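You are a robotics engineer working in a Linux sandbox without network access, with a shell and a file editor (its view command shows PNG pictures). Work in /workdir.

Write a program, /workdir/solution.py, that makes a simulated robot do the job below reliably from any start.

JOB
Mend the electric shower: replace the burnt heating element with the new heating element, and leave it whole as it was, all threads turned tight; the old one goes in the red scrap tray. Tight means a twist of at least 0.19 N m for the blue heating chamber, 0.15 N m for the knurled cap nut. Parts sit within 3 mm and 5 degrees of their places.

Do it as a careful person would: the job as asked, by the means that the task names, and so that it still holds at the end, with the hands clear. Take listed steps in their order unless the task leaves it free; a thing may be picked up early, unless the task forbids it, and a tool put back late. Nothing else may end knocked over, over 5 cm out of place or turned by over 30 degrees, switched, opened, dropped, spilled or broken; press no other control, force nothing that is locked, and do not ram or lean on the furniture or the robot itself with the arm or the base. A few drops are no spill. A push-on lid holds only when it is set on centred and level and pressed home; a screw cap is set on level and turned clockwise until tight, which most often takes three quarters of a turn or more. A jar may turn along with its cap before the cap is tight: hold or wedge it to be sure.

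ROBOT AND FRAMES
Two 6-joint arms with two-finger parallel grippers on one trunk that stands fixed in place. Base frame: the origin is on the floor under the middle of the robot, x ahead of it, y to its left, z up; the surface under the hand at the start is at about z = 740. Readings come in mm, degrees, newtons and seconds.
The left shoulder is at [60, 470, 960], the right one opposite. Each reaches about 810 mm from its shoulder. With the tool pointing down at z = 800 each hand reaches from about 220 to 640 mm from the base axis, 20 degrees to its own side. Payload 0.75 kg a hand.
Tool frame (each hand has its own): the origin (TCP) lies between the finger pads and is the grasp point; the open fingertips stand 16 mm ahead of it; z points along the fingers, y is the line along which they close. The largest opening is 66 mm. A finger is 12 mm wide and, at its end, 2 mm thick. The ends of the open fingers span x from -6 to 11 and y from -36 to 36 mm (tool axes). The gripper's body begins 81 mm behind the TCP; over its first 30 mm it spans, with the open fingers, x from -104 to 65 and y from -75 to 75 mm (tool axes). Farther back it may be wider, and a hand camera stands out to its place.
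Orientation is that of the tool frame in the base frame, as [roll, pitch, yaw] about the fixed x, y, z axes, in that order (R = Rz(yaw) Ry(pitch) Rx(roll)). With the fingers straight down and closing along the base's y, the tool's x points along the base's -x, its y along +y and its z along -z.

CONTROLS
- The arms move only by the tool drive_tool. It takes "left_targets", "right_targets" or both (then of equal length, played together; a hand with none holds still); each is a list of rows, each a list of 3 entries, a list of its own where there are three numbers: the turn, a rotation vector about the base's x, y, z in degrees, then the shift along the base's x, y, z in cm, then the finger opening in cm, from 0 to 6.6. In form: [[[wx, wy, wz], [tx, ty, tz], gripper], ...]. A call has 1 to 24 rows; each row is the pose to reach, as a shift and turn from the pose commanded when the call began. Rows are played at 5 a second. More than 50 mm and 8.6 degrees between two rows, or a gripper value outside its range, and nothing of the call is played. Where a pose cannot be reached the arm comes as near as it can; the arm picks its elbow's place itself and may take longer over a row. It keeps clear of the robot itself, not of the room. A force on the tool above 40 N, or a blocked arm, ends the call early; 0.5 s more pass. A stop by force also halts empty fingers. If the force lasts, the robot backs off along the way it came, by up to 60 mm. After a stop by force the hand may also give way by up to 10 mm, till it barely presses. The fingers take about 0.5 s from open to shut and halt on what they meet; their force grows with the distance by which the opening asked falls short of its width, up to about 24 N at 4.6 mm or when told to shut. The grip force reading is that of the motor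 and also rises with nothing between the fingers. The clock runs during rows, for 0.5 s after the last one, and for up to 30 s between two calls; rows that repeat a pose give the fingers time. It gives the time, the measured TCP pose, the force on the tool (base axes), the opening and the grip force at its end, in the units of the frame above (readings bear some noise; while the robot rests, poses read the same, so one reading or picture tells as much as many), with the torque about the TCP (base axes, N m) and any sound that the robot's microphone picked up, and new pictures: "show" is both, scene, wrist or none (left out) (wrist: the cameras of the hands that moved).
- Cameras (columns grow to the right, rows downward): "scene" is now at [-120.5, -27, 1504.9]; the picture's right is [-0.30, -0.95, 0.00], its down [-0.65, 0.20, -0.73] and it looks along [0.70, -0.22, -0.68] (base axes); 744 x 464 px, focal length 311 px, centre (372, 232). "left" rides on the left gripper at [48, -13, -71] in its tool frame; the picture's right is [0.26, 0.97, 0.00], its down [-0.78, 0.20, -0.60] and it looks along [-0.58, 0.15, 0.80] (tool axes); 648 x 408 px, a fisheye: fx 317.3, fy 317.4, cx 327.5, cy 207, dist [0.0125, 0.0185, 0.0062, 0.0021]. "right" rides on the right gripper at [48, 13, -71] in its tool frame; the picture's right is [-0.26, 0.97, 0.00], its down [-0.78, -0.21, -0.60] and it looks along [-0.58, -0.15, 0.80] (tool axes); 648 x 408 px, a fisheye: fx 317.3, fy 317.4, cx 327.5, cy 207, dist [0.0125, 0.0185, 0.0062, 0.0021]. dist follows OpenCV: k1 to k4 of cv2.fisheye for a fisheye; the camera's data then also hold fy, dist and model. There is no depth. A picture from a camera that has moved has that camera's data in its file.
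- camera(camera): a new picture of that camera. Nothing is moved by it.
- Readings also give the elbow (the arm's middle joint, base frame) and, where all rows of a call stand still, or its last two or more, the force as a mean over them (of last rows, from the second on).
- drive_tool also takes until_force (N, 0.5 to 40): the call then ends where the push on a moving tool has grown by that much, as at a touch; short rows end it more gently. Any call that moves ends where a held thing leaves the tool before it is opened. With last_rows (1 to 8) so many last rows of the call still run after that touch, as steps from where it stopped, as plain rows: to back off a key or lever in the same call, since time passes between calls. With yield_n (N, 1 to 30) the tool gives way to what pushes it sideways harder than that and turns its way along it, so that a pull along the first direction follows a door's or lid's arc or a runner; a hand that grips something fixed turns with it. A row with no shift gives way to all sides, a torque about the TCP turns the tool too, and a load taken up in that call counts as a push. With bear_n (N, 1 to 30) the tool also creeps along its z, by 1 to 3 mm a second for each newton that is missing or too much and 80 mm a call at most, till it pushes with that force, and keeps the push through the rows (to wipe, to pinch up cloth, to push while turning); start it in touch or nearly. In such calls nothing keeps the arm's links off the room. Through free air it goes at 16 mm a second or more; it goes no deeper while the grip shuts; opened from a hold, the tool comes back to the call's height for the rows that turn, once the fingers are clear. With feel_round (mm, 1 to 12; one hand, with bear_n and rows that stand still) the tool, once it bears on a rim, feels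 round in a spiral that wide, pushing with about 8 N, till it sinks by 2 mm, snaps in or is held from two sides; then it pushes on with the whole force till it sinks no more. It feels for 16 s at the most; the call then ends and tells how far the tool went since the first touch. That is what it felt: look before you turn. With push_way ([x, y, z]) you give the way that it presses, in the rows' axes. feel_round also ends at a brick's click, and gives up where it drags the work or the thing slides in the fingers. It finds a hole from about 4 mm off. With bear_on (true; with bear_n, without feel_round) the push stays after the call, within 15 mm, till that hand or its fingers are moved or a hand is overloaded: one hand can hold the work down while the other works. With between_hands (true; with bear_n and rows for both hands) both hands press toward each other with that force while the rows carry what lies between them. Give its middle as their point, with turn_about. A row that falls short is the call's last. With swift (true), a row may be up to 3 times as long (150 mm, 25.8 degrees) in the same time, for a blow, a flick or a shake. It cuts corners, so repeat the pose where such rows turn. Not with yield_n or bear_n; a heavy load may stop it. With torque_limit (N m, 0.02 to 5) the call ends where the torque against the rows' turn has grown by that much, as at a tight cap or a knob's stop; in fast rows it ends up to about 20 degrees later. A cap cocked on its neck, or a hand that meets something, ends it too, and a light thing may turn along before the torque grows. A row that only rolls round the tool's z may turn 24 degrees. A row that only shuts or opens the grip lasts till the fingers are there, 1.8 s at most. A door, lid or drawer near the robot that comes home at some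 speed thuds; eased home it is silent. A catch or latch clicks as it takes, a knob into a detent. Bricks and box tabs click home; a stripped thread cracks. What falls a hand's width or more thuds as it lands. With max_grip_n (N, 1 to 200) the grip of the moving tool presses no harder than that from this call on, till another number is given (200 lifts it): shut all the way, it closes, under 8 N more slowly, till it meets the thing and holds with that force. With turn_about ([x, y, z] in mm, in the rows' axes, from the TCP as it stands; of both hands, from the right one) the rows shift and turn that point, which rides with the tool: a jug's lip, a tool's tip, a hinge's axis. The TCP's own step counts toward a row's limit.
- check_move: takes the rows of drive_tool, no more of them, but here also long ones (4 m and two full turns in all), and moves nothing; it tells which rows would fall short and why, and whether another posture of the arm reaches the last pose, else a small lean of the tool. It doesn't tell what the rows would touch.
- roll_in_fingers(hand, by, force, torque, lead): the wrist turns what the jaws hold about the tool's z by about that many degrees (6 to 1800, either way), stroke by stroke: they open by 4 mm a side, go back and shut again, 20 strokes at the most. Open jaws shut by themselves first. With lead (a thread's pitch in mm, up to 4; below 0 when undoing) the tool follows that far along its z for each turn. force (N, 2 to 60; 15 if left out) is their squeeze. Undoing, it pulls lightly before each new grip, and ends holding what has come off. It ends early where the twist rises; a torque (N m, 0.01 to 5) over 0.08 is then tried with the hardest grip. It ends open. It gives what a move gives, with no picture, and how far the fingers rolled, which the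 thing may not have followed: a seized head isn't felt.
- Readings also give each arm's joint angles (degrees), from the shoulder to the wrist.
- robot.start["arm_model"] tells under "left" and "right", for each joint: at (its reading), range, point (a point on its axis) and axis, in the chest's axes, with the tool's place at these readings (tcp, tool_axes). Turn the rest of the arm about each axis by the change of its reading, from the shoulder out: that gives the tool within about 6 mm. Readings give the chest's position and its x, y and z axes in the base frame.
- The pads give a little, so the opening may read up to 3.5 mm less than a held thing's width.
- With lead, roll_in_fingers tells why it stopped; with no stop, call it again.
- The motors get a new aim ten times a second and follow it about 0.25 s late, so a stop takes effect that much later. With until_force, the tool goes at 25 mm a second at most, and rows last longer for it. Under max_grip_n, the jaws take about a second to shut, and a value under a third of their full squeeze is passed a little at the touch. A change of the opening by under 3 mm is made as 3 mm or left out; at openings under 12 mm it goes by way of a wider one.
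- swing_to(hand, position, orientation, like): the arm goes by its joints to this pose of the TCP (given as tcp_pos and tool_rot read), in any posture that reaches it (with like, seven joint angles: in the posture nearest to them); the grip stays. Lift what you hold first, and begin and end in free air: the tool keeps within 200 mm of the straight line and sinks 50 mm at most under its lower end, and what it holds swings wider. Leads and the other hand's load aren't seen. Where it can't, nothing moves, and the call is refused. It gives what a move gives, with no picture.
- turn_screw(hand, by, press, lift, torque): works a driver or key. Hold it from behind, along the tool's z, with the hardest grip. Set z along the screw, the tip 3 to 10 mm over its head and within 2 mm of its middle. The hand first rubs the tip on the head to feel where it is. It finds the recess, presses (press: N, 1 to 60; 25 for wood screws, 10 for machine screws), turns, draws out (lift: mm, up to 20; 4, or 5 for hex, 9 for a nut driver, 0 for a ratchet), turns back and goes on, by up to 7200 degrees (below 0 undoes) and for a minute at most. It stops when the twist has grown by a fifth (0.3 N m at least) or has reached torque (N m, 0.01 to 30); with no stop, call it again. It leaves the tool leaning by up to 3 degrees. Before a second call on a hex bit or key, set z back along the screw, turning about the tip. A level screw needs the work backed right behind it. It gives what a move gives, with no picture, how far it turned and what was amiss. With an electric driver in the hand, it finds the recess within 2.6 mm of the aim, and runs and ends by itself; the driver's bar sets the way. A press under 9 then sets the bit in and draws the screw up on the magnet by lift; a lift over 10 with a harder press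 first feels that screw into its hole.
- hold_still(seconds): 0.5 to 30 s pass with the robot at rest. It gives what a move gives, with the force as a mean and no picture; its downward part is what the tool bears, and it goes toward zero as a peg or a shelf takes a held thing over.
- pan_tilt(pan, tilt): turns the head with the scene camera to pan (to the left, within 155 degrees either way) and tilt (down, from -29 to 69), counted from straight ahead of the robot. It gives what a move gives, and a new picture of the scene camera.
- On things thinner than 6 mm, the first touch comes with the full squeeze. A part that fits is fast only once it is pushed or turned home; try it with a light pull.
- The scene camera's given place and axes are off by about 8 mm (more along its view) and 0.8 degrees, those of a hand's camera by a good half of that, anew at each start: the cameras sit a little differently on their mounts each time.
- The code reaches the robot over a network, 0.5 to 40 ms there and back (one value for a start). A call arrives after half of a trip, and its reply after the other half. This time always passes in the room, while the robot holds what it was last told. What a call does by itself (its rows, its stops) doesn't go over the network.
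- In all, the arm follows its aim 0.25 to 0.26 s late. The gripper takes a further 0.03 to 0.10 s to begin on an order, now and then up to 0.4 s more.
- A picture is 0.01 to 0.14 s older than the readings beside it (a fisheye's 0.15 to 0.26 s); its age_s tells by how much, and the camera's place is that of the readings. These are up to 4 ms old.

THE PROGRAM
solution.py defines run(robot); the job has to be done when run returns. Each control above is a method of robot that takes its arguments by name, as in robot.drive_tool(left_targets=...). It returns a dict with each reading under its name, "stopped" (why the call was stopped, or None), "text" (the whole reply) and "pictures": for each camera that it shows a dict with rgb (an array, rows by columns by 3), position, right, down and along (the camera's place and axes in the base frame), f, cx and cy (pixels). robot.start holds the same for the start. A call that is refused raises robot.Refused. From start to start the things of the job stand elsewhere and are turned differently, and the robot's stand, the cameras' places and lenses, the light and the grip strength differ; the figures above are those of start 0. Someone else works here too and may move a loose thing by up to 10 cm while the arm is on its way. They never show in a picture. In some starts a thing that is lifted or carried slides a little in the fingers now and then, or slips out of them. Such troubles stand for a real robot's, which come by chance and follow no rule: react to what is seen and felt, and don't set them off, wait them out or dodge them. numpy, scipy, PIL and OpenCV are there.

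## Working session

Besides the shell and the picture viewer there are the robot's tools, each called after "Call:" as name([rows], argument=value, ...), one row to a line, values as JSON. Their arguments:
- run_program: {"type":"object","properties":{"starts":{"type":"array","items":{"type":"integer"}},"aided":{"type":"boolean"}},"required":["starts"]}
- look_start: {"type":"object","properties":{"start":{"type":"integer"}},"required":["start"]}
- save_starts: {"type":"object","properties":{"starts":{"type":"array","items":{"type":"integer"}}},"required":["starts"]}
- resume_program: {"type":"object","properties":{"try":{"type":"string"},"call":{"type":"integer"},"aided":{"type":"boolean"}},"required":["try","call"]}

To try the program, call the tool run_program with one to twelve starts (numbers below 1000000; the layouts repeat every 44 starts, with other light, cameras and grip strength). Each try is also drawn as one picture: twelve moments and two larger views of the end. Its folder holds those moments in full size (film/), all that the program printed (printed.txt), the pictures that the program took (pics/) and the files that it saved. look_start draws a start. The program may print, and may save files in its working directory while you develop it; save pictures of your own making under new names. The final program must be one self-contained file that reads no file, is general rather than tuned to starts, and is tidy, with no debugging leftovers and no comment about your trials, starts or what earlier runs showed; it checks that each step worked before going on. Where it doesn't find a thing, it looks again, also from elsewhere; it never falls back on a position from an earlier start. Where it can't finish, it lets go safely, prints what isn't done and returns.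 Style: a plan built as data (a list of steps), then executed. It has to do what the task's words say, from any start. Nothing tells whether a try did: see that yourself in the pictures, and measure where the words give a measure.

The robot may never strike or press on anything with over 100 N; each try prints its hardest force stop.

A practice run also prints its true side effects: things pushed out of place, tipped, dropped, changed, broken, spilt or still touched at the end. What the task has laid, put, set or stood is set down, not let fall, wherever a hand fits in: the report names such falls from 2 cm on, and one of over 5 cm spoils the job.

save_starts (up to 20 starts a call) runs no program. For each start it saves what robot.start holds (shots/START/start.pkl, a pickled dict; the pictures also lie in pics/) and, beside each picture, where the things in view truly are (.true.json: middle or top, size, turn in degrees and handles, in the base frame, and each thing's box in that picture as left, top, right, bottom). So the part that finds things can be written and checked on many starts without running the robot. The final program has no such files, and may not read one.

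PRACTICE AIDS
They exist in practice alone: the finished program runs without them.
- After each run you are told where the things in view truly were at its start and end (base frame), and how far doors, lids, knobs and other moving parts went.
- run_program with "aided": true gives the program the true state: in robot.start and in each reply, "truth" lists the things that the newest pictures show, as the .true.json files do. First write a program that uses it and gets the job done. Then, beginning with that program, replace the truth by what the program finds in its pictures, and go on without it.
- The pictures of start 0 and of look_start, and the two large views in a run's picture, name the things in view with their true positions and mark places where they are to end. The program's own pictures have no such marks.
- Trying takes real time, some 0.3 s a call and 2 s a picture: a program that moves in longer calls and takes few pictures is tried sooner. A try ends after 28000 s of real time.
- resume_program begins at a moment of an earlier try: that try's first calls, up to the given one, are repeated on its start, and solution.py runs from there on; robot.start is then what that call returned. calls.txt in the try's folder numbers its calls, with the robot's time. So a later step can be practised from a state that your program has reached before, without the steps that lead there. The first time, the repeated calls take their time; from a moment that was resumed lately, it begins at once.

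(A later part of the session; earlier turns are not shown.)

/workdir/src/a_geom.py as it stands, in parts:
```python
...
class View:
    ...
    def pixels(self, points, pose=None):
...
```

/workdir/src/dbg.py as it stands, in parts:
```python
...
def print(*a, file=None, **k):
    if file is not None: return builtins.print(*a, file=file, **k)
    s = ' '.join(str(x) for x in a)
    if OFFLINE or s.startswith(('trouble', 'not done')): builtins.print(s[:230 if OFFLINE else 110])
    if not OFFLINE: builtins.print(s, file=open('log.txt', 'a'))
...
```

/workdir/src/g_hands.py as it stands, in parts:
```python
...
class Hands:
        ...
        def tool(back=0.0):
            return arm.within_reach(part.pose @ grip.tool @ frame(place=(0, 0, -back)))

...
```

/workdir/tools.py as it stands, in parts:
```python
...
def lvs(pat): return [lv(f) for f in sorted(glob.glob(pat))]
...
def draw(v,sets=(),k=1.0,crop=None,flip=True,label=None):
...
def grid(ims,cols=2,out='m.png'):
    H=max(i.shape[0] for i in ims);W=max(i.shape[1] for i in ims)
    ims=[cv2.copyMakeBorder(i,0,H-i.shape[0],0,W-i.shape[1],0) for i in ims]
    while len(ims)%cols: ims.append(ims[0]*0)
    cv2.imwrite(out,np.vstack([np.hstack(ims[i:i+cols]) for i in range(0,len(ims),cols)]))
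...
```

```bash
cd /workdir && cat src/h_job.py src/dbg.py mk.sh tools.py ex3.py ed.py lg.sh tr.sh
```

```text
# ---------------------------------------------------------------- the job

STROKE_END = 160.0


class Job(Hands):
    """The steps of the repair. Each starts from whatever state the parts are in, so it can be repeated."""

    def __init__(self, robot):
        self.nut = Screwed("cap nut", NUT, 118, 10, 19.5, 34, (-0.1, 0, 0.05), edges=NUT_RIM, pitch=1.5, turns=6, tight=0.28)
        self.plate = Plate("spray plate", PLATE, 81, 27, 41, 42, (0.3, 0.45, 0.55))
        self.chamber = Screwed("heating chamber", CHAMBER, 48, 9, 48, 54, (-0.3, 0.15, 0.45), pitch=3, turns=2, tight=0.32)
        self.burnt = Element("burnt element", ELEMENT, 48, 9, 43, 17, (-0.5, -0.45, -0.4))
        self.new = Element("new element", ELEMENT, 48, 9, 43, 17, (0.25, 0.35, 0.35))
        self.stack = [self.burnt, self.new, self.chamber, self.plate, self.nut]
        super().__init__(robot, self.stack)
        self.yaws = dict.fromkeys(self.stack, 0.0)

    def seat_of(self, part):
        return frame(rot_z(self.yaws[part]), self.base.pose[:3, 3] + part.seat * UP)

    def clear_of_shower(self, part):
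        """How far over its seat a part passes clear of all that is fitted."""
        tops = [other.seat + other.length for other in self.stack if other.fitted and other is not part]
        return max(tops + [BASE[-1][3]]) + 10 - part.seat

    def place_shower(self, pose):
        self.base.pose = pose
        for part in (self.burnt, self.chamber, self.plate, self.nut):
            part.pose, part.fitted = self.seat_of(part), True

    # ---- getting to know the bench

    def find_the_shower(self):
        for arm in self.arms:
            self.park(arm)
        for pan, tilt in ((8, 54), (30, 56), (-15, 50)):
            view = self.scene(self.robot.pan_tilt(pan=pan, tilt=tilt))
            pose = find_shower(view)
            if pose is not None:
                self.place_shower(pose)
                self.tray.pose = find_tray(view)
                self.bench.read(view)
                return
        raise Trouble("the shower is not in sight")

    def measure_the_shower(self):
        """The plate's holes place the shower exactly and calibrate the left arm."""
        self.calibrate_on(self.left, self.plate)
        self.yaws[self.plate] = heading(self.plate.pose[:, 0])
        shift = (self.plate.pose[:3, 3] - self.base.pose[:3, 3]) * [1, 1, 0]
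        print("shower at", desc(self.plate.pose), "shift", shift)  # DEBUG
        self.scene_shift += shift
        self.place_shower(shifted(self.base.pose, shift))
        self.survey()

    # ---- loose parts

    def transfer(self, part, routes):
        """Move a part by the best of some routes; gives that route, or None if none can be had."""
        route, grip = self.choose(part, routes)
        if route is not None and not route.arm.calibrated:
            self.calibrate_on(route.arm, part)
        elif route is not None:
            self.close_in(route.arm, part, grip)
            self.lift(route.arm, part)
            self.set_down(route, part, grip.opening)
        return route

    def lift(self, arm, part):
        """Lift the gripped part straight up; out of the shower, till it is clear of it."""
        start, rise = arm.pose, self.clear_of_shower(part) + part.seat + BENCH - part.pose[2, 3] if part.fitted else 15
        self.take_hold(arm, part)
        arm.move(arm.within_reach(raised(start, min(rise, 16))), step=4)
        self.check(arm)
        if rise > 16:
            arm.move(arm.within_reach(raised(start, rise)), step=10)
            self.check(arm)

    def stand_ready(self, part, may_wait=False):
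        """Get a loose part to stand upright where the left hand can take it from above."""
        for _ in range(6):
            if part.pose is None:
                self.find(part)
            from_above = self.cheapest_grip(self.left, part, part.top_grips()[::2])
            standing = self.placings(part, np.eye(3))
            if part.upright:
                if from_above(part.pose) < np.inf:
                    return
                routes = [Route(0, arm, part.top_grips((0, 20, 40)), standing, from_above) for arm in self.arms]
            else:
                slanted, flat = (self.cheapest_grip(self.left, part, grips)
                                 for grips in (part.slanted_grips()[:1], part.flat_grips()[:12:6]))
                lying = self.placings(part, part.pose[:3, :3])
                routes = [Route(0, self.left, part.slanted_grips(), standing, from_above),
                          Route(25, self.left, part.flat_grips(), lying, slanted),
                          Route(45, self.right, part.flat_grips(), lying, lambda pose: min(slanted(pose), 25 + flat(pose)))]
            if self.transfer(part, routes) is None:
                if may_wait:
                    return
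                part.last_seen, part.pose = part.middle(), None
                raise Trouble(f"no hand can get at the {part.name}")
        raise Trouble(f"the {part.name} will not stand")

    # ---- taking apart

    def regrip(self, part, angle):
        """Open, wind the wrist to an angle, and take the part on its thread again."""
        arm = self.left
        tool = arm.wound(carry(part.pose, [0, 0, part.grip]), angle)
        arm.grip(min(part.width + 18, OPEN))
        if norm(gap(arm.pose, tool)[:3]) > 12:
            self.reach_out(arm, arm.within_reach(raised(tool, HOVER)))
            arm.settle(arm.within_reach(raised(tool, HOVER)), 1.5, 4)
            arm.move(tool, step=5, until_force=12)
        else:
            arm.roll(angle)
        self.check(arm)
        arm.settle(tool, 1.8, 2.2)
        self.shut_on(arm, part, part.width)

    def comes_off(self):
        """A light pull on what the left hand grips."""
        arm = self.left
        start = arm.pose
        arm.follow(arm.line(raised(start, 11), 4), free=False)
        st(arm, f"   pulled {arm.pose[2, 3] - start[2, 3]:.1f}")  # DEBUG
        if arm.width > 6 and arm.pose[2, 3] - start[2, 3] + arm.force[2] > -2 and arm.pose[2, 3] - start[2, 3] > 3.5:
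            return True
        arm.relax()
        return False

    def unscrew(self, part):
        arm, rise = self.left, part.pitch * 2 * STROKE_END / 360
        for _ in range(part.turns + 5):
            self.regrip(part, -STROKE_END)
            hold = inv(arm.pose) @ part.pose
            arm.roll(STROKE_END, sink=-rise)
            self.check(arm)
            part.pose = raised(part.pose, min(rise, self.seat_of(part)[2, 3] + part.pitch * part.turns - part.pose[2, 3]))
            if self.comes_off():
                part.pose = arm.pose @ hold
                return
        raise Trouble(f"the {part.name} does not come off")

    def take_off(self, part):
        """Take a part off the shower and stand it on the bench."""
        if not part.fitted:
            return
        route = Route(0, self.left, part.top_grips(), self.placings(part, np.eye(3)))
        if not part.pitch:
            if self.transfer(part, [route]) is None:
                raise Trouble(f"there is no room for the {part.name}")
            return
        self.unscrew(part)
        self.lift(self.left, part)
        self.set_down(route, part, min(part.width + 20, OPEN))

    def note_the_socket(self):
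        """The burnt element shows how the pins stand."""
        arm, part, yaws = self.left, self.burnt, []
        for roll in (0, 80, -80):
            self.reach_out(arm, arm.within_reach(arm.facing(part.pose[:3, 3] + 85 * UP, roll)))
            guesses = [part.pose @ frame(rot_z(yaw)) for yaw in range(0, 180, 6)]
            pose = part.sight_at_rest(arm.look(), guesses, 1.5, 0.3)
            yaws += [] if pose is None else [heading(pose[:, 0])]
            for yaw in yaws[:-1]:
                if abs(wrap(yaws[-1] - yaw, 180)) < 6:
                    self.yaws[part] = self.yaws[self.new] = yaw + wrap(yaws[-1] - yaw, 180) / 2
                    part.pose = self.seat_of(part)
                    return
        raise Trouble("the burnt element cannot be made out")

    def scrap(self, part):
        """Put a part in the tray and see that it lies there."""
        for _ in range(5):
            if part.pose is None:
                self.find(part)
            if self.tray.pose is None:
                self.survey()
            if self.tray.pose is None:
                raise Trouble("the tray is not in sight")
            if self.lies_in_tray(part):
                return
            grips = part.top_grips((0, 15, 30, 45, 55)) if part.upright else part.flat_grips()[:84]
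            spots = [(0.25 * abs(x) + 0.6 * abs(y), carry(self.tray.pose, [x, y, TRAY_FLOOR]))
                     for x in (0, -15, 15, -30, 30) for y in (0, -13, 13) if part.upright or abs(x) + 2 * abs(y) < 20]
            axes = part.pose[:3, :3]
            routes = [Route(cost, arm, grips, self.placings(part, axes, spots), self.in_tray)
                      for cost, arm in ((0, self.left), (60, self.right)) if arm is self.left or not part.fitted]
            routes.append(Route(120, self.left, grips, self.placings(part, axes), self.cheapest_grip(self.right, part, grips[:48:3])))
            if self.transfer(part, routes) is None:
                raise Trouble("no hand reaches the tray")
        raise Trouble(f"the {part.name} does not stay in the tray")

    def lies_in_tray(self, part):
        """Where the part is thought to be in the tray, look whether it is."""
        def inside(tray):
            return tray is not None and distance_to(TRAY, carry(inv(tray), part.middle() * [1, 1, 0] + (BENCH + 12) * UP)) < -6

        if not inside(self.tray.pose):
            return False
        part.last_seen = part.middle()
        view = self.look_for(part, np.r_[part.middle()[:2], BENCH + TRAY_FLOOR], 18)
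        if view is None:
            part.pose = None
            raise Trouble(f"the {part.name} is not where it was put")
        if not inside(find_tray(view)):
            self.tray.pose = None
            raise Trouble(f"the {part.name} is beside the tray")
        return True

    # ---- putting together

    def aligned(self, part, seat):
        """Tool pose that has the held part on a seat; for a thread, upright and wound back."""
        if not part.pitch:
            return seat @ inv(part.hold)
        tool = self.left.wound(seat[:3, 3], STROKE_END)
        return shifted(tool, seat[:3, 3] - (tool @ part.hold)[:3, 3])

    def set_on(self, part):
        """Fetch a part and lower it onto its place in the shower; the hand keeps hold of it."""
        arm = self.left
        self.stand_ready(part)
        seats = [(0, self.seat_of(part) @ frame(rot_z(yaw))) for yaw in ((0,) if part is self.plate else (0, 180))]
        route = Route(0, arm, part.top_grips(), [(cost, raised(seat, 1)) for cost, seat in seats],
                      (lambda pose: 0) if part.pitch else None)
        route, grip = self.choose(part, [route])
        if route is None:
            raise Trouble(f"the {part.name} cannot be brought to the shower")
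        seat = raised(self.best_goal(route, part, inv(grip.tool), grip.opening)[1], -1)
        self.close_in(arm, part, grip)
        self.lift(arm, part)
        self.reach_out(arm, arm.within_reach(raised(self.aligned(part, seat), self.clear_of_shower(part))))
        for _ in range(3):
            if not self.measure_hold(arm) or part.pitch and slope(part.hold) > 4:
                raise Trouble(f"the {part.name} lies askew in the fingers")
            tool = self.aligned(part, seat)
            arm.settle(shifted(tool, (arm.pose[2, 3] - tool[2, 3]) * UP), 1.5, 4, 3)
            arm.move(raised(tool, part.meets + 9), step=5, until_force=10)
            self.check(arm)
            arm.settle(raised(tool, part.meets + 3.5), 0.6, 2.2)
            st(arm, f"   over {tool[:3, 3]}")  # DEBUG
            threaded = part.pitch * part.turns
            due = tool[2, 3] + threaded
            arm.lower(raised(tool, threaded), part.meets - threaded, 6)
            st(arm, f"   on {due:.1f}")  # DEBUG
            if arm.pose[2, 3] > due + 3.5:
                arm.play([arm.command] * 3, bear_n=8, feel_round=3)
                st(arm, f"   felt")  # DEBUG
            if arm.pose[2, 3] <= due + 3.5 and arm.width > 6:
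                return tool
            arm.move(raised(tool, part.meets + 12), step=6)
            self.check(arm)
        arm.move(arm.within_reach(raised(tool, self.clear_of_shower(part))), step=10)
        raise Trouble(f"the {part.name} does not go on")

    def leave(self, part):
        """Let go of a part that is home, and rise clear of it."""
        arm = self.left
        arm.relax()
        arm.grip(min(part.width + 20, OPEN))
        arm.load, part.pose, part.fitted = None, self.seat_of(part), True
        arm.move(arm.within_reach(arm.wound(part.pose[:3, 3] + (part.grip + HOVER + 5) * UP, arm.joints[5])), step=12)
        self.check(arm)

    def check_seated(self, part, below=1.5, above=2.0):
        """Look whether a fitted part stands centred, level and at its height."""
        seat = self.seat_of(part)
        pose = part.sight(self.left.look(), [seat], 0, [2, 2, 3, 2, 2, 4])[0]
        print("   seated?", None if pose is None else gap(seat, pose))  # DEBUG

    def plug_in(self, part):
        self.set_on(part)
        self.left.bear(24)
        st(self.left, "   pressed")  # DEBUG
        self.leave(part)
        self.check_seated(part)

    def lay_on(self, part):
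        self.set_on(part)
        self.leave(part)
        self.check_seated(part)

    def tighten(self, part):
        """Turn on in small steps till the twist is there; tells whether it came before the wrist's end."""
        arm = self.left
        for _ in range(20):
            if arm.joints[5] < 3 - STROKE_END:
                break
            arm.roll(arm.command[5] - 2.5)
            st(arm, f"   tighten {arm.joints[5]:.1f}")  # DEBUG
            if arm.torque[2] > part.tight:
                return True
        return False

    def screw_on(self, part):
        arm, turned = self.left, 0.0
        if not part.fitted:
            self.set_on(part)
            arm.bear(5)
        for _ in range(part.turns + 6):
            if part.fitted:
                self.regrip(part, STROKE_END)
            start = arm.joints[5]
            brisk = np.clip(start - (part.turns * 360 - 50 - turned), -STROKE_END, start)
            for end, step in ((brisk, 22), (max(brisk - 130, -STROKE_END), 8), (-STROKE_END, 15)):
                if arm.joints[5] - end > 5 and not (arm.stopped and arm.joints[5] < start - 1):
                    arm.roll(end, step, part.pitch * (arm.joints[5] - end) / 360, torque_limit=0.15)
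            st(arm, f"   stroke to {arm.joints[5]:.1f}")  # DEBUG
            tight = bool(arm.stopped) and self.tighten(part)
            turned += start - arm.joints[5]
            if not part.fitted and not tight and self.comes_off():
                raise Trouble(f"the {part.name} did not catch its thread")
            arm.load, part.fitted = None, True
            part.pose = raised(self.seat_of(part), max(0, part.pitch * (part.turns - turned / 360)))
            if tight:
                print("   turned", turned)  # DEBUG
                self.leave(part)
                self.check_seated(part)
                return
        raise Trouble(f"the {part.name} does not come tight")

    # ---- ending

    def clear_hands(self):
        for arm in self.arms:
            self.park(arm)

    def recover(self):
        """Set down what a hand still holds; open the hands and lift them clear."""
        for arm in self.arms:
            part = arm.load
            if part and arm.width > 6:
                pose = arm.pose @ part.hold
                axes = max(part.rests, key=lambda axes: abs(axes[2] @ pose[2, :3]))
                try:
                    self.set_down(Route(0, arm, (), self.placings(part, axes)), part, min(arm.width + 20, OPEN))
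                except Trouble as trouble:
                    print(f"  while setting down: {trouble}")
            elif part:
                part.last_seen, arm.load = arm.pose[:3, 3], None
            elif arm.pose[2, 3] < 1000:
                arm.relax()
                arm.grip(min(max(arm.width + 12, arm.opening), OPEN))
                arm.follow(arm.upward(arm.joints, arm.pose[2, 3] + HOVER))


def run(robot):
    robot = Proxy(robot)  # DEBUG
    job = Job(robot)
    plan = [
        ("find the shower", job.find_the_shower, ()),
        ("measure the shower", job.measure_the_shower, ()),
        ("stand the new element ready", job.stand_ready, (job.new, True)),
        ("take off the cap nut", job.take_off, (job.nut,)),
        ("take off the spray plate", job.take_off, (job.plate,)),
        ("take off the heating chamber", job.take_off, (job.chamber,)),
        ("see how the burnt element sits", job.note_the_socket, ()),
        ("put the burnt element in the scrap tray", job.scrap, (job.burnt,)),
        ("plug in the new element", job.plug_in, (job.new,)),
        ("screw on the heating chamber", job.screw_on, (job.chamber,)),
        ("set on the spray plate", job.lay_on, (job.plate,)),
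        ("screw on the cap nut", job.screw_on, (job.nut,)),
        ("take the hands clear", job.clear_hands, ()),
    ]
    first = resume(job, robot)  # DEBUG
    for number, (title, step, details) in enumerate(plan):
        if number < first: continue  # DEBUG
        checkpoint(job, robot, number, title)  # DEBUG
        for _ in range(5):
            try:
                step(*details)
                print(f"done: {title}")
                break
            except (Trouble, robot.Refused) as trouble:
                print(f"trouble ({title}): {trouble}")
                job.recover()
        else:
            print("not done:", "; ".join(title for title, _, _ in plan[number:]))
            job.clear_hands()
            return
    print(SPENT)  # DEBUG
import pickle, time, os
SPENT = {}
import builtins
def print(*a, file=None, **k):
    if file is not None: return builtins.print(*a, file=file, **k)
    s = ' '.join(str(x) for x in a)
    if OFFLINE or s.startswith(('trouble', 'not done')): builtins.print(s[:230 if OFFLINE else 110])
    if not OFFLINE: builtins.print(s, file=open('log.txt', 'a'))
OFFLINE = False
np.set_printoptions(precision=2, suppress=True, linewidth=220)
KEPT = [0]
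TAG = ['']
RESUME = None
def keep(view, arm=None):
    KEPT[0] += 1
    d = dict(view.__dict__)
    if arm is not None:
        d.update(hand=arm.hand, offsets=arm.offsets, mount=arm.mount, given_mount=arm.given_mount, truth=arm.reply.get('truth'), t=arm.reply['t'], hold=None if arm.load is None else arm.load.hold)
    print(f'   [v{KEPT[0]:03d}]')
    pickle.dump(d, open(f'v{KEPT[0]:03d}_{TAG[0]}.pkl', 'wb'))
def desc(T): return '-' if T is None else f"p{T[:3,3]} z{T[:3,2]} yaw{heading(T[:,0]):.1f}"
def st(a, tag=''):
    r = a.reply; P = a.pose
    print(f"{tag} t={r['t']} {a.hand} p{P[:3,3]} tilt{P[:2,2]*57.3} F{a.force} T{a.torque} w{a.width}", (r['stopped'] or '')[:60])
    tru(r)
def extra(r):
    skip = ('t:', 'left_', 'right_', 'chest', 'head pan', 'left joints', 'right joints', 'stops so far')
    return ' | '.join(l for l in r['text'].split('\n') if not l.startswith(skip))
LAST = {}
def tru(r):
    for t in r.get('truth') or []:
        if any(n in t['name'] for n in ('nut', 'plate', 'chamber', 'element', 'tray')):
            s = f"{t.get('centre')} yaw {t.get('yaw')} tilt {t.get('tilt')}"
            if LAST.get(t['name']) != s: LAST[t['name']] = s; print('      T', t['name'], s)
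def trace(a, n, options):
    r = a.reply; P = a.pose; e = extra(r)
    with open('trace.txt', 'a') as f:
        print(f"#{a.robot.n} t={r['t']} {a.hand[0]} n{n} {options or ''} p{P[:3,3]} z{P[:3,2]} j{np.round(a.joints,1)} lag{a.joints-a.command} F{a.force} T{a.torque} w{a.width} {e}", file=f)
    if e and 'as much as was asked' not in e and 'amount asked' not in e or 'ound' in e.replace('round',''): print('   NOTE', r['t'], e[:250])
class Proxy:
    """Counts calls so that a try can be resumed."""
    def __init__(s, robot): s.robot, s.n, s.start, s.Refused = robot, 0, robot.start, robot.Refused
    def __getattr__(s, name):
        f = getattr(s.robot, name)
        def g(**k):
            t0 = time.time(); r = f(**k); s.n += 1; s.t = r.get('t')
            e = SPENT.setdefault(name, [0, 0.0]); e[0] += 1; e[1] += round(time.time() - t0, 2)
            return r
        return g
def dump_state(job):
    plain = lambda o, skip: {k: v for k, v in o.__dict__.items() if k not in skip}
    return dict(arms={a.hand: plain(a, ('robot', 'load', 'reply')) for a in job.arms},
                things={t.name: {k: v for k, v in t.__dict__.items() if k in ('pose', 'fitted', 'hold', 'last_seen')} for t in job.bench.things},
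                bench=plain(job.bench, ('things', 'tones')), shift=job.scene_shift, yaws={p.name: y for p, y in job.yaws.items()})
def put_state(job, d):
    for a in job.arms: a.__dict__.update(d['arms'][a.hand])
    for t in job.bench.things: t.__dict__.update(d['things'][t.name])
    job.bench.__dict__.update(d['bench']); job.scene_shift = d['shift']
    for p in job.yaws: job.yaws[p] = d['yaws'][p.name]
def checkpoint(job, robot, number, title):
    TAG[0] = f's{number:02d}'
    pickle.dump(dict(dump_state(job), n=robot.n, kept=KEPT[0], number=number), open(f'state_{number:02d}.pkl', 'wb'))
    print(f'=== {number} {title}: call {robot.n} t={robot.__dict__.get("t")} cpu={time.process_time():.0f}')
def resume(job, robot):
    if RESUME is None: return 0
    d = pickle.load(open(RESUME, 'rb')); put_state(job, d); robot.n = d['n']; KEPT[0] = d['kept']
    return d['number']
#!/bin/bash
# mk.sh [state file to resume from]
cat src/[a-z]_*.py src/dbg.py > solution.py
[ -n "$1" ] && echo "RESUME = '/workdir/$1'" >> solution.py
python3 -c "import ast;ast.parse(open('solution.py').read())"
import sys,glob,os,importlib.util
src=''.join(open(f).read() for f in sorted(glob.glob('/workdir/src/[a-z]_*.py')))+open('/workdir/src/dbg.py').read()
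exec(src); OFFLINE=True
def lv(f):
    d=pickle.load(open(f,'rb')); v=View.__new__(View); v.__dict__.update(d); v.file=f
    if 'tool' not in d: v.tool=forward(v.hand,v.joints+v.offsets)
    return v
def lvs(pat): return [lv(f) for f in sorted(glob.glob(pat))]
def circ(r,z,n=120):
    a=np.arange(n)*2*np.pi/n; return np.c_[r*np.cos(a),r*np.sin(a),np.full(n,float(z))]
def rzmap(items,rs,zs,n=120):
    """items: (view, pose of the axis frame)"""
    M=np.zeros((len(zs),len(rs)));W=M.copy()
    a=np.arange(n)*2*np.pi/n
    for v,P in items:
        g=cv2.GaussianBlur(np.log(v.rgb.astype(np.float32)+20),(0,0),0.7)
        X=np.stack([rs[None,:,None]*np.cos(a)+0*zs[:,None,None],rs[None,:,None]*np.sin(a)+0*zs[:,None,None],zs[:,None,None]+0*rs[None,:,None]+0*a],-1)
        uv=v.pixels(carry(P,X)); t=np.roll(uv,-1,2)-np.roll(uv,1,2); nn=np.stack([t[...,1],-t[...,0]],-1); nn/=norm(nn,axis=-1,keepdims=True)+1e-9
        d=sample(g,uv+nn*0.7)-sample(g,uv-nn*0.7); d=ndimage.uniform_filter1d(d,7,axis=2,mode='wrap')
        ok=v.shows(uv); M+=(np.minimum(np.abs(d).max(-1),0.06)*ok).sum(2); W+=ok.sum(2)
    return M/np.maximum(W,1)
def showrz(M,rs,zs,out='m.png',k=3):
    im=cv2.applyColorMap(np.uint8(255*np.clip((M-np.percentile(M,20))/(M.max()-np.percentile(M,20)),0,1))[::-1],cv2.COLORMAP_TURBO); im=cv2.resize(im,None,fx=k,fy=k,interpolation=0)
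    for r in np.arange(np.ceil(rs[0]/5)*5,rs[-1],5): x=int((r-rs[0])/(rs[1]-rs[0])*k); cv2.putText(im,str(int(r)),(x-6,12),0,0.4,(255,255,255)); cv2.line(im,(x,14),(x,20),(255,255,255))
    for z in np.arange(np.ceil(zs[0]/5)*5,zs[-1],5): y=int((zs[-1]-z)/(zs[1]-zs[0])*k); cv2.putText(im,str(int(z)),(8,y+4),0,0.4,(255,255,255)); cv2.line(im,(0,y),(6,y),(255,255,255))
    cv2.imwrite(out,im)
    mx=(M==ndimage.maximum_filter(M,9)); pk=sorted([(M[i,j],rs[j],zs[i]) for i,j in zip(*np.nonzero(mx))],reverse=True)[:16]
    print(' '.join(f'(r{r:.1f} z{z:.1f} {m:.3f})' for m,r,z in pk))
def draw(v,sets=(),k=1.0,crop=None,flip=True,label=None):
    im=v.rgb[:,:,::-1].copy(); o=np.zeros(2)
    if crop is not None:
        c,h=crop; x0=int(np.clip(c[0]-h,0,im.shape[1]-2*h)); y0=int(np.clip(c[1]-h,0,im.shape[0]-2*h)); im=im[y0:y0+2*h,x0:x0+2*h]; o=np.array([x0,y0])
    im=cv2.resize(im,None,fx=k,fy=k,interpolation=cv2.INTER_CUBIC if k>=1 else cv2.INTER_AREA)
    for i,X in enumerate(sets):
        X=np.asarray(X); uv=v.pixels(X) if X.shape[-1]==3 else X
        for p in (uv.reshape(-1,2)-o+0.5)*k-0.5:
            if np.abs(p).max()<1e4: cv2.circle(im,(int(round(p[0]*16)),int(round(p[1]*16))),14,[(0,255,0),(0,0,255),(255,0,255),(255,255,0),(0,255,255)][i%5],-1,cv2.LINE_AA,4)
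    if flip and v.dist is not None: im=im[::-1,::-1].copy()
    cv2.putText(im,label or os.path.basename(getattr(v,'file','    '))[:-4],(4,14),0,0.5,(0,255,255),1)
    return im
def grid(ims,cols=2,out='m.png'):
    H=max(i.shape[0] for i in ims);W=max(i.shape[1] for i in ims)
    ims=[cv2.copyMakeBorder(i,0,H-i.shape[0],0,W-i.shape[1],0) for i in ims]
    while len(ims)%cols: ims.append(ims[0]*0)
    cv2.imwrite(out,np.vstack([np.hstack(ims[i:i+cols]) for i in range(0,len(ims),cols)]))
if __name__=='__main__':
    grid([draw(lv(f),k=float(sys.argv[2])) for f in sys.argv[3:]],int(sys.argv[1]))
def start(s): return pickle.load(open(f'/workdir/shots/{s}/start.pkl','rb'))
def truth(s):
    import json
    T={}
    for c in ('scene','left','right'):
        for t in json.load(open(f'/workdir/shots/{s}/pics/000_{c}.true.json'))['things']: T[t['name']]=t
    return T
def planpic(v,z=740,x=(150,800),y=(-450,600),res=1.5):
    X=np.stack(np.meshgrid(np.arange(x[1],x[0],-res),np.arange(y[1],y[0],-res),[z],indexing='ij'),-1)[:,:,0]
    uv=v.pixels(X); im=sample(v.rgb,uv)*v.shows(uv)[...,None]; im=im[:,:,::-1].astype(np.uint8).copy()
    for gx in range(200,x[1],100): cv2.putText(im,str(gx),(0,int((x[1]-gx)/res)),0,0.4,(0,255,255))
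    for gy in range(-400,y[1],100):
        cv2.putText(im,str(gy),(int((y[1]-gy)/res),10),0,0.4,(0,255,255))
        for gx in range(200,x[1],100): cv2.circle(im,(int((y[1]-gy)/res),int((x[1]-gx)/res)),1,(0,255,255),-1)
    return im

def fitdraw(v,shape,pose,k=2.5,h=70,label=None):
    p,w=outline(shape,v,pose); return draw(v,[carry(pose,p)],k=k,crop=(v.pixels(carry(pose,[0,0,shape[-1][3]/2])),h),label=label)

class NoRobot:
    def __init__(s, st): s.start = st
def loadjob(f, s=0):
    job = Job(NoRobot(start(s))); put_state(job, pickle.load(open(f, 'rb'))); return job

def run(robot):
    robot = Proxy(robot)
    job = Job(robot); arm = job.left
    rng = np.random.default_rng(int(abs(sum(robot.start['left_tcp_pos']))*10))
    job.find_the_shower(); job.measure_the_shower()
    checkpoint(job, robot, 2, 'x')
    axis = job.base.pose[:3, 3]
    mode = rng.choice(3, p=[0.25, 0.4, 0.35])
    print('trouble mode', mode)
    def true(part, r):
        for t in r.get('truth') or []:
            if part.name.split()[0] in t['name'] and part.name.split()[-1] in t['name']: return t
    def drop(part):
        TAG[0] = part.name.split()[-1]
        print('drop', part.name, desc(arm.pose @ part.hold), 'axis', axis)
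        arm.load = None
        arm.play([arm.command] * 8, min(arm.width + 8, OPEN))
        arm.grip(OPEN)
        arm.look()
        arm.follow(arm.upward(arm.joints, arm.pose[2, 3] + 40))
        job.park(arm)
        r = robot.camera(camera='scene'); job.scene(r)
        t = true(part, r); print('trouble fell', part.name, t and (np.array(t['centre']) - axis).round(), t and t.get('tilt'))
        print(t)
        if t and t['centre'][2] > 700:
            for k in range(2):
                try:
                    a, v = job.view_of(np.array(t['centre'], float) + [0, 0, 10 + 25 * k])
                    if a is None: break
                    a.roll(a.joints[5] - 100 * np.sign(a.joints[5])) if k else None
                    if k: a.look()
                except Trouble as e: print(e)
            return np.array(t['centre'])
    def aside(d):
        h = heading(shoulder('left') - axis) + rng.uniform(-70, 70)
        arm.move(shifted(arm.pose, d * level(h)), step=10)
    job.unscrew(job.nut); job.lift(arm, job.nut)
    spot = min(job.bench.spots(60, axis, [job.nut]), key=lambda s: s[0])[1]
    job.travel(arm, arm.facing(spot + rng.uniform(90, 150) * UP, rng.uniform(-60, 60), rng.uniform(0, 55)))
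    drop(job.nut)
    if mode == 0:
        job.close_in(arm, job.plate, job.choose(job.plate, [Route(0, arm, job.plate.top_grips(), job.placings(job.plate, np.eye(3)))])[1])
        job.lift(arm, job.plate); aside(rng.uniform(10, 110)); drop(job.plate); return
    job.survey(); job.take_off(job.plate)
    if mode == 1:
        job.unscrew(job.chamber); job.lift(arm, job.chamber); aside(rng.uniform(8, 85)); drop(job.chamber); return
    job.take_off(job.chamber); job.note_the_socket()
    job.close_in(arm, job.burnt, min(job.burnt.top_grips(), key=lambda g: job.rate_grip(arm, job.burnt, job.burnt.pose, g)))
    job.lift(arm, job.burnt); aside(rng.uniform(0, 45)); drop(job.burnt)
def sub(f,a,b,n=1):
    f='/workdir/src/'+f
    s=open(f).read(); assert s.count(a)>=1,(f,a)
    if n==1: assert s.count(a)==1,(f,a,s.count(a))
    open(f,'w').write(s.replace(a,b))
def between(f,a,b,new):
    f='/workdir/src/'+f
    s=open(f).read(); assert s.count(a)==1,(f,a,s.count(a)); i=s.index(a); j=s.index(b,i+len(a)) if b else len(s)
    open(f,'w').write(s[:i]+new+s[j:])
#!/bin/bash
f=runs/$1/log.txt; [ -f $f ] || f=runs/$1/printed.txt
grep -v "NOTE.*the hardest at [0-9]* N$" $f | python3 pp.py /dev/stdin | sed -n "/=== ${2:-0} /,/=== ${3:-99} /p" | grep -v '^ \[v' | cut -c1-${4:-210}
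#!/bin/bash
# tr.sh run from to [width]
awk -v a=$2 -v b=$3 '{t=substr($2,3)+0; if(t>=a&&t<=b)print}' runs/$1/trace.txt | sed -E "s/  */ /g; s/\[ /[/g; s/ \]/]/g; s/stops so far: [0-9]+, the hardest at [0-9]+ N( \| )?//; s/\((left|right) hand\): the //" | cut -c1-${4:-235}
```

```bash
cd /workdir && ls runs | tail -30 | tr '\n' ' '; ls runs/019_start1 | grep -v '^v' | tr '\n' ' '; echo; cat runs/019_start1/printed.txt | head -30; for s in 2 3 4 7 8 11 15 16 24 25 26 27; do echo "$s: $(ls runs/020_start$s | grep -E '_(nut|plate|chamber|element)' | tr '\n' ' ') $(grep fell runs/020_start$s/printed.txt | tr '\n' ' ')"; done
```

```text
018_start0 018_start13 018_start17 018_start2 018_start4 018_start6 019_start0 019_start1 019_start13 019_start17 019_start19 019_start29 019_start3 019_start4 019_start5 019_start6 019_start7 019_start9 020_start11 020_start15 020_start16 020_start2 020_start24 020_start25 020_start26 020_start27 020_start3 020_start4 020_start7 020_start8 calls.txt film film.png log.txt pics printed.txt solution.py state_00.pkl state_01.pkl state_02.pkl state_03.pkl state_04.pkl state_05.pkl state_06.pkl state_07.pkl state_08.pkl state_09.pkl trace.txt 
trouble (stand the new element ready): the left arm was stopped in row 3 (left hand): the force on the tool pa
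trouble (take off the cap nut): the left arm is held up on its way
trouble (take off the heating chamber): the left arm is held up on its way
trouble (take off the heating chamber): the heating chamber slipped from the fingers
trouble (screw on the heating chamber): the heating chamber is nowhere to be seen
trouble (screw on the heating chamber): the left arm is held up on its way
trouble (screw on the heating chamber): the heating chamber is nowhere to be seen
trouble (screw on the heating chamber): the heating chamber is nowhere to be seen
trouble (screw on the heating chamber): the heating chamber is nowhere to be seen
not done: screw on the heating chamber; set on the spray plate; screw on the cap nut; take the hands clear
2: v010_nut.pkl v011_nut.pkl v012_nut.pkl v013_nut.pkl v014_nut.pkl v015_nut.pkl v016_nut.pkl v017_nut.pkl v018_chamber.pkl v019_chamber.pkl v020_chamber.pkl v021_chamber.pkl v022_chamber.pkl  trouble fell cap nut [  1. 181.  10.] 0 trouble fell heating chamber [-164.  238.   28.] 90 
3: v010_nut.pkl v011_nut.pkl v012_nut.pkl v013_nut.pkl v014_nut.pkl v015_nut.pkl v016_nut.pkl v017_nut.pkl v018_nut.pkl v019_nut.pkl v020_nut.pkl v021_nut.pkl v022_element.pkl v023_element.pkl v024_element.pkl v025_element.pkl v026_element.pkl  trouble fell cap nut [ 18. 148.  10.] 0 trouble fell burnt element [11. 17. 80.] 0 
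4: v010_nut.pkl v011_nut.pkl v012_nut.pkl v013_nut.pkl v014_nut.pkl v015_nut.pkl v016_nut.pkl v017_nut.pkl v018_chamber.pkl v019_chamber.pkl v020_chamber.pkl v021_chamber.pkl v022_chamber.pkl  trouble fell cap nut [ 13. 187.  10.] 0 trouble fell heating chamber [-26.  -2.  96.] 56 
7: v010_nut.pkl v011_nut.pkl v012_nut.pkl v013_nut.pkl v014_nut.pkl v015_nut.pkl v016_nut.pkl v017_nut.pkl v018_chamber.pkl v019_chamber.pkl v020_chamber.pkl v021_chamber.pkl v022_chamber.pkl  trouble fell cap nut [ 23. 180.  10.] 0 trouble fell heating chamber [-19.  34. 100.] 57 
8: v010_nut.pkl v011_nut.pkl v012_nut.pkl v013_nut.pkl v014_nut.pkl v015_nut.pkl v016_plate.pkl v017_plate.pkl  trouble fell cap nut [ -4. 203.  10.] 0 trouble fell spray plate [-422. -359. -710.] 148 
11: v010_nut.pkl v011_nut.pkl v012_nut.pkl v013_nut.pkl v014_nut.pkl v015_nut.pkl v016_nut.pkl v017_nut.pkl v018_nut.pkl v019_nut.pkl v020_nut.pkl v021_nut.pkl v022_element.pkl v023_element.pkl v024_element.pkl v025_element.pkl v026_element.pkl  trouble fell cap nut [ -3. 190.  10.] 0 trouble fell burnt element [-30.  -1.  71.] 0 
15: v010_nut.pkl v011_nut.pkl v012_nut.pkl v013_nut.pkl v014_nut.pkl v015_chamber.pkl v016_chamber.pkl v017_chamber.pkl v018_chamber.pkl v019_chamber.pkl  trouble fell cap nut [109. 252.  10.] 0 trouble fell heating chamber [ 7. 12. 94.] 0 
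16: v010_nut.pkl v011_nut.pkl v012_nut.pkl v013_nut.pkl v014_nut.pkl v015_nut.pkl  trouble fell cap nut [  2. 194.  10.] 180 
24: v010_nut.pkl v011_nut.pkl v012_nut.pkl v013_nut.pkl v014_nut.pkl v015_nut.pkl v016_nut.pkl v017_nut.pkl v018_nut.pkl v019_nut.pkl v020_nut.pkl v021_nut.pkl v022_element.pkl v023_element.pkl v024_element.pkl v025_element.pkl v026_element.pkl  trouble fell cap nut [ 16. 185.  10.] 0 trouble fell burnt element [-44.   3.  74.] 28 
25: v010_nut.pkl v011_nut.pkl v012_nut.pkl v013_nut.pkl v014_nut.pkl v015_nut.pkl v016_nut.pkl v017_nut.pkl v018_nut.pkl v019_nut.pkl v020_nut.pkl v021_nut.pkl v022_element.pkl v023_element.pkl v024_element.pkl v025_element.pkl v026_element.pkl  trouble fell cap nut [  4. 189.  10.] 0 trouble fell burnt element [-42.  -2.  59.] 96 
26: v010_nut.pkl v011_nut.pkl v012_nut.pkl v013_nut.pkl v014_nut.pkl v015_nut.pkl v016_plate.pkl v017_plate.pkl v018_plate.pkl v019_plate.pkl v020_plate.pkl  trouble fell cap nut [-15. 191.  10.] 0 trouble fell spray plate [-53. -19.  95.] 47 
27: v010_nut.pkl v011_nut.pkl v012_nut.pkl v013_nut.pkl v014_nut.pkl v015_nut.pkl v016_nut.pkl v017_nut.pkl v018_nut.pkl v019_nut.pkl v020_nut.pkl v021_nut.pkl v022_element.pkl v023_element.pkl v024_element.pkl v025_element.pkl v026_element.pkl  trouble fell cap nut [ -4. 159.  18.] 90 trouble fell burnt element [ 5. 13. 80.] 0 
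```

```bash
cd /workdir && grep -h -i -E "slip|left the|fell|thud" runs/019_start*/trace.txt | cut -c1-60,200-520 | head -20
```

```text
#55 t=81.3 l n9  p[424.31 192.02 758.27] z[-0.01  0.01 -1.  nd): the held thing left the tool; the commanded pose is now the measured one
#226 t=385.8 l n8  p[409.75 261.65 892.86] z[ 0.01 -0.   -1.n row 5 (left hand): the held thing left the tool; the commanded pose is now the measured one
#199 t=332.3 l n6  p[373.42 -11.02 913.57] z[ 0.  0. -1.] j[ing left the tool; the commanded pose is now the measured one
#122 t=181.4 l n4  p[430.    49.48 902.37] z[-0.   -0.01 -1. the held thing left the tool; the commanded pose is now the measured one
#86 t=133.4 l n19  p[ 461.55  339.23 1005.08] z[-0.34  0.51 row 9 (left hand): the arm was blocked; the commanded pose is now the measured one
#94 t=145.5 l n4  p[376.52 496.25 920.32] z[ 0.1   0.01 -0.9, thud
#192 t=327.4 l n24  p[267.83 267.02 936.7 ] z[ 0.01  0.   -1: the held thing left the tool; the commanded pose is now the measured one
```

```bash
cd /workdir && cat > t5.py <<'E'
from tools import *
ims=[]
def tr(v,n):
    for t in v.truth or []:
        if n in t['name']: return t
for s in (16,27,2,3,4,8):
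    for v in lvs(f'runs/020_start{s}/v01[2-5]_nut.pkl'):
        if v.dist is None: continue
        t=tr(v,'nut')
        if t is None: continue
        c=np.array(t['centre'],float)
        if norm(c[:2]-v.tool[:2,3])>60: continue
        ims.append(draw(v,k=1.6,crop=(v.pixels(c),85),label=f"{s} {os.path.basename(v.file)[:4]} {t.get('tilt')}"))
grid(ims[:15],5)
print(t)
E
python3 t5.py
```

```text
{'name': 'knurled cap nut', 'centre': [466.0, 291.0, 750.0], 'size': [36.0, 36.0, 19.0], 'yaw': -125.0, 'tilt': 0, 'foot_top_z': [740.0, 759.0]}
```

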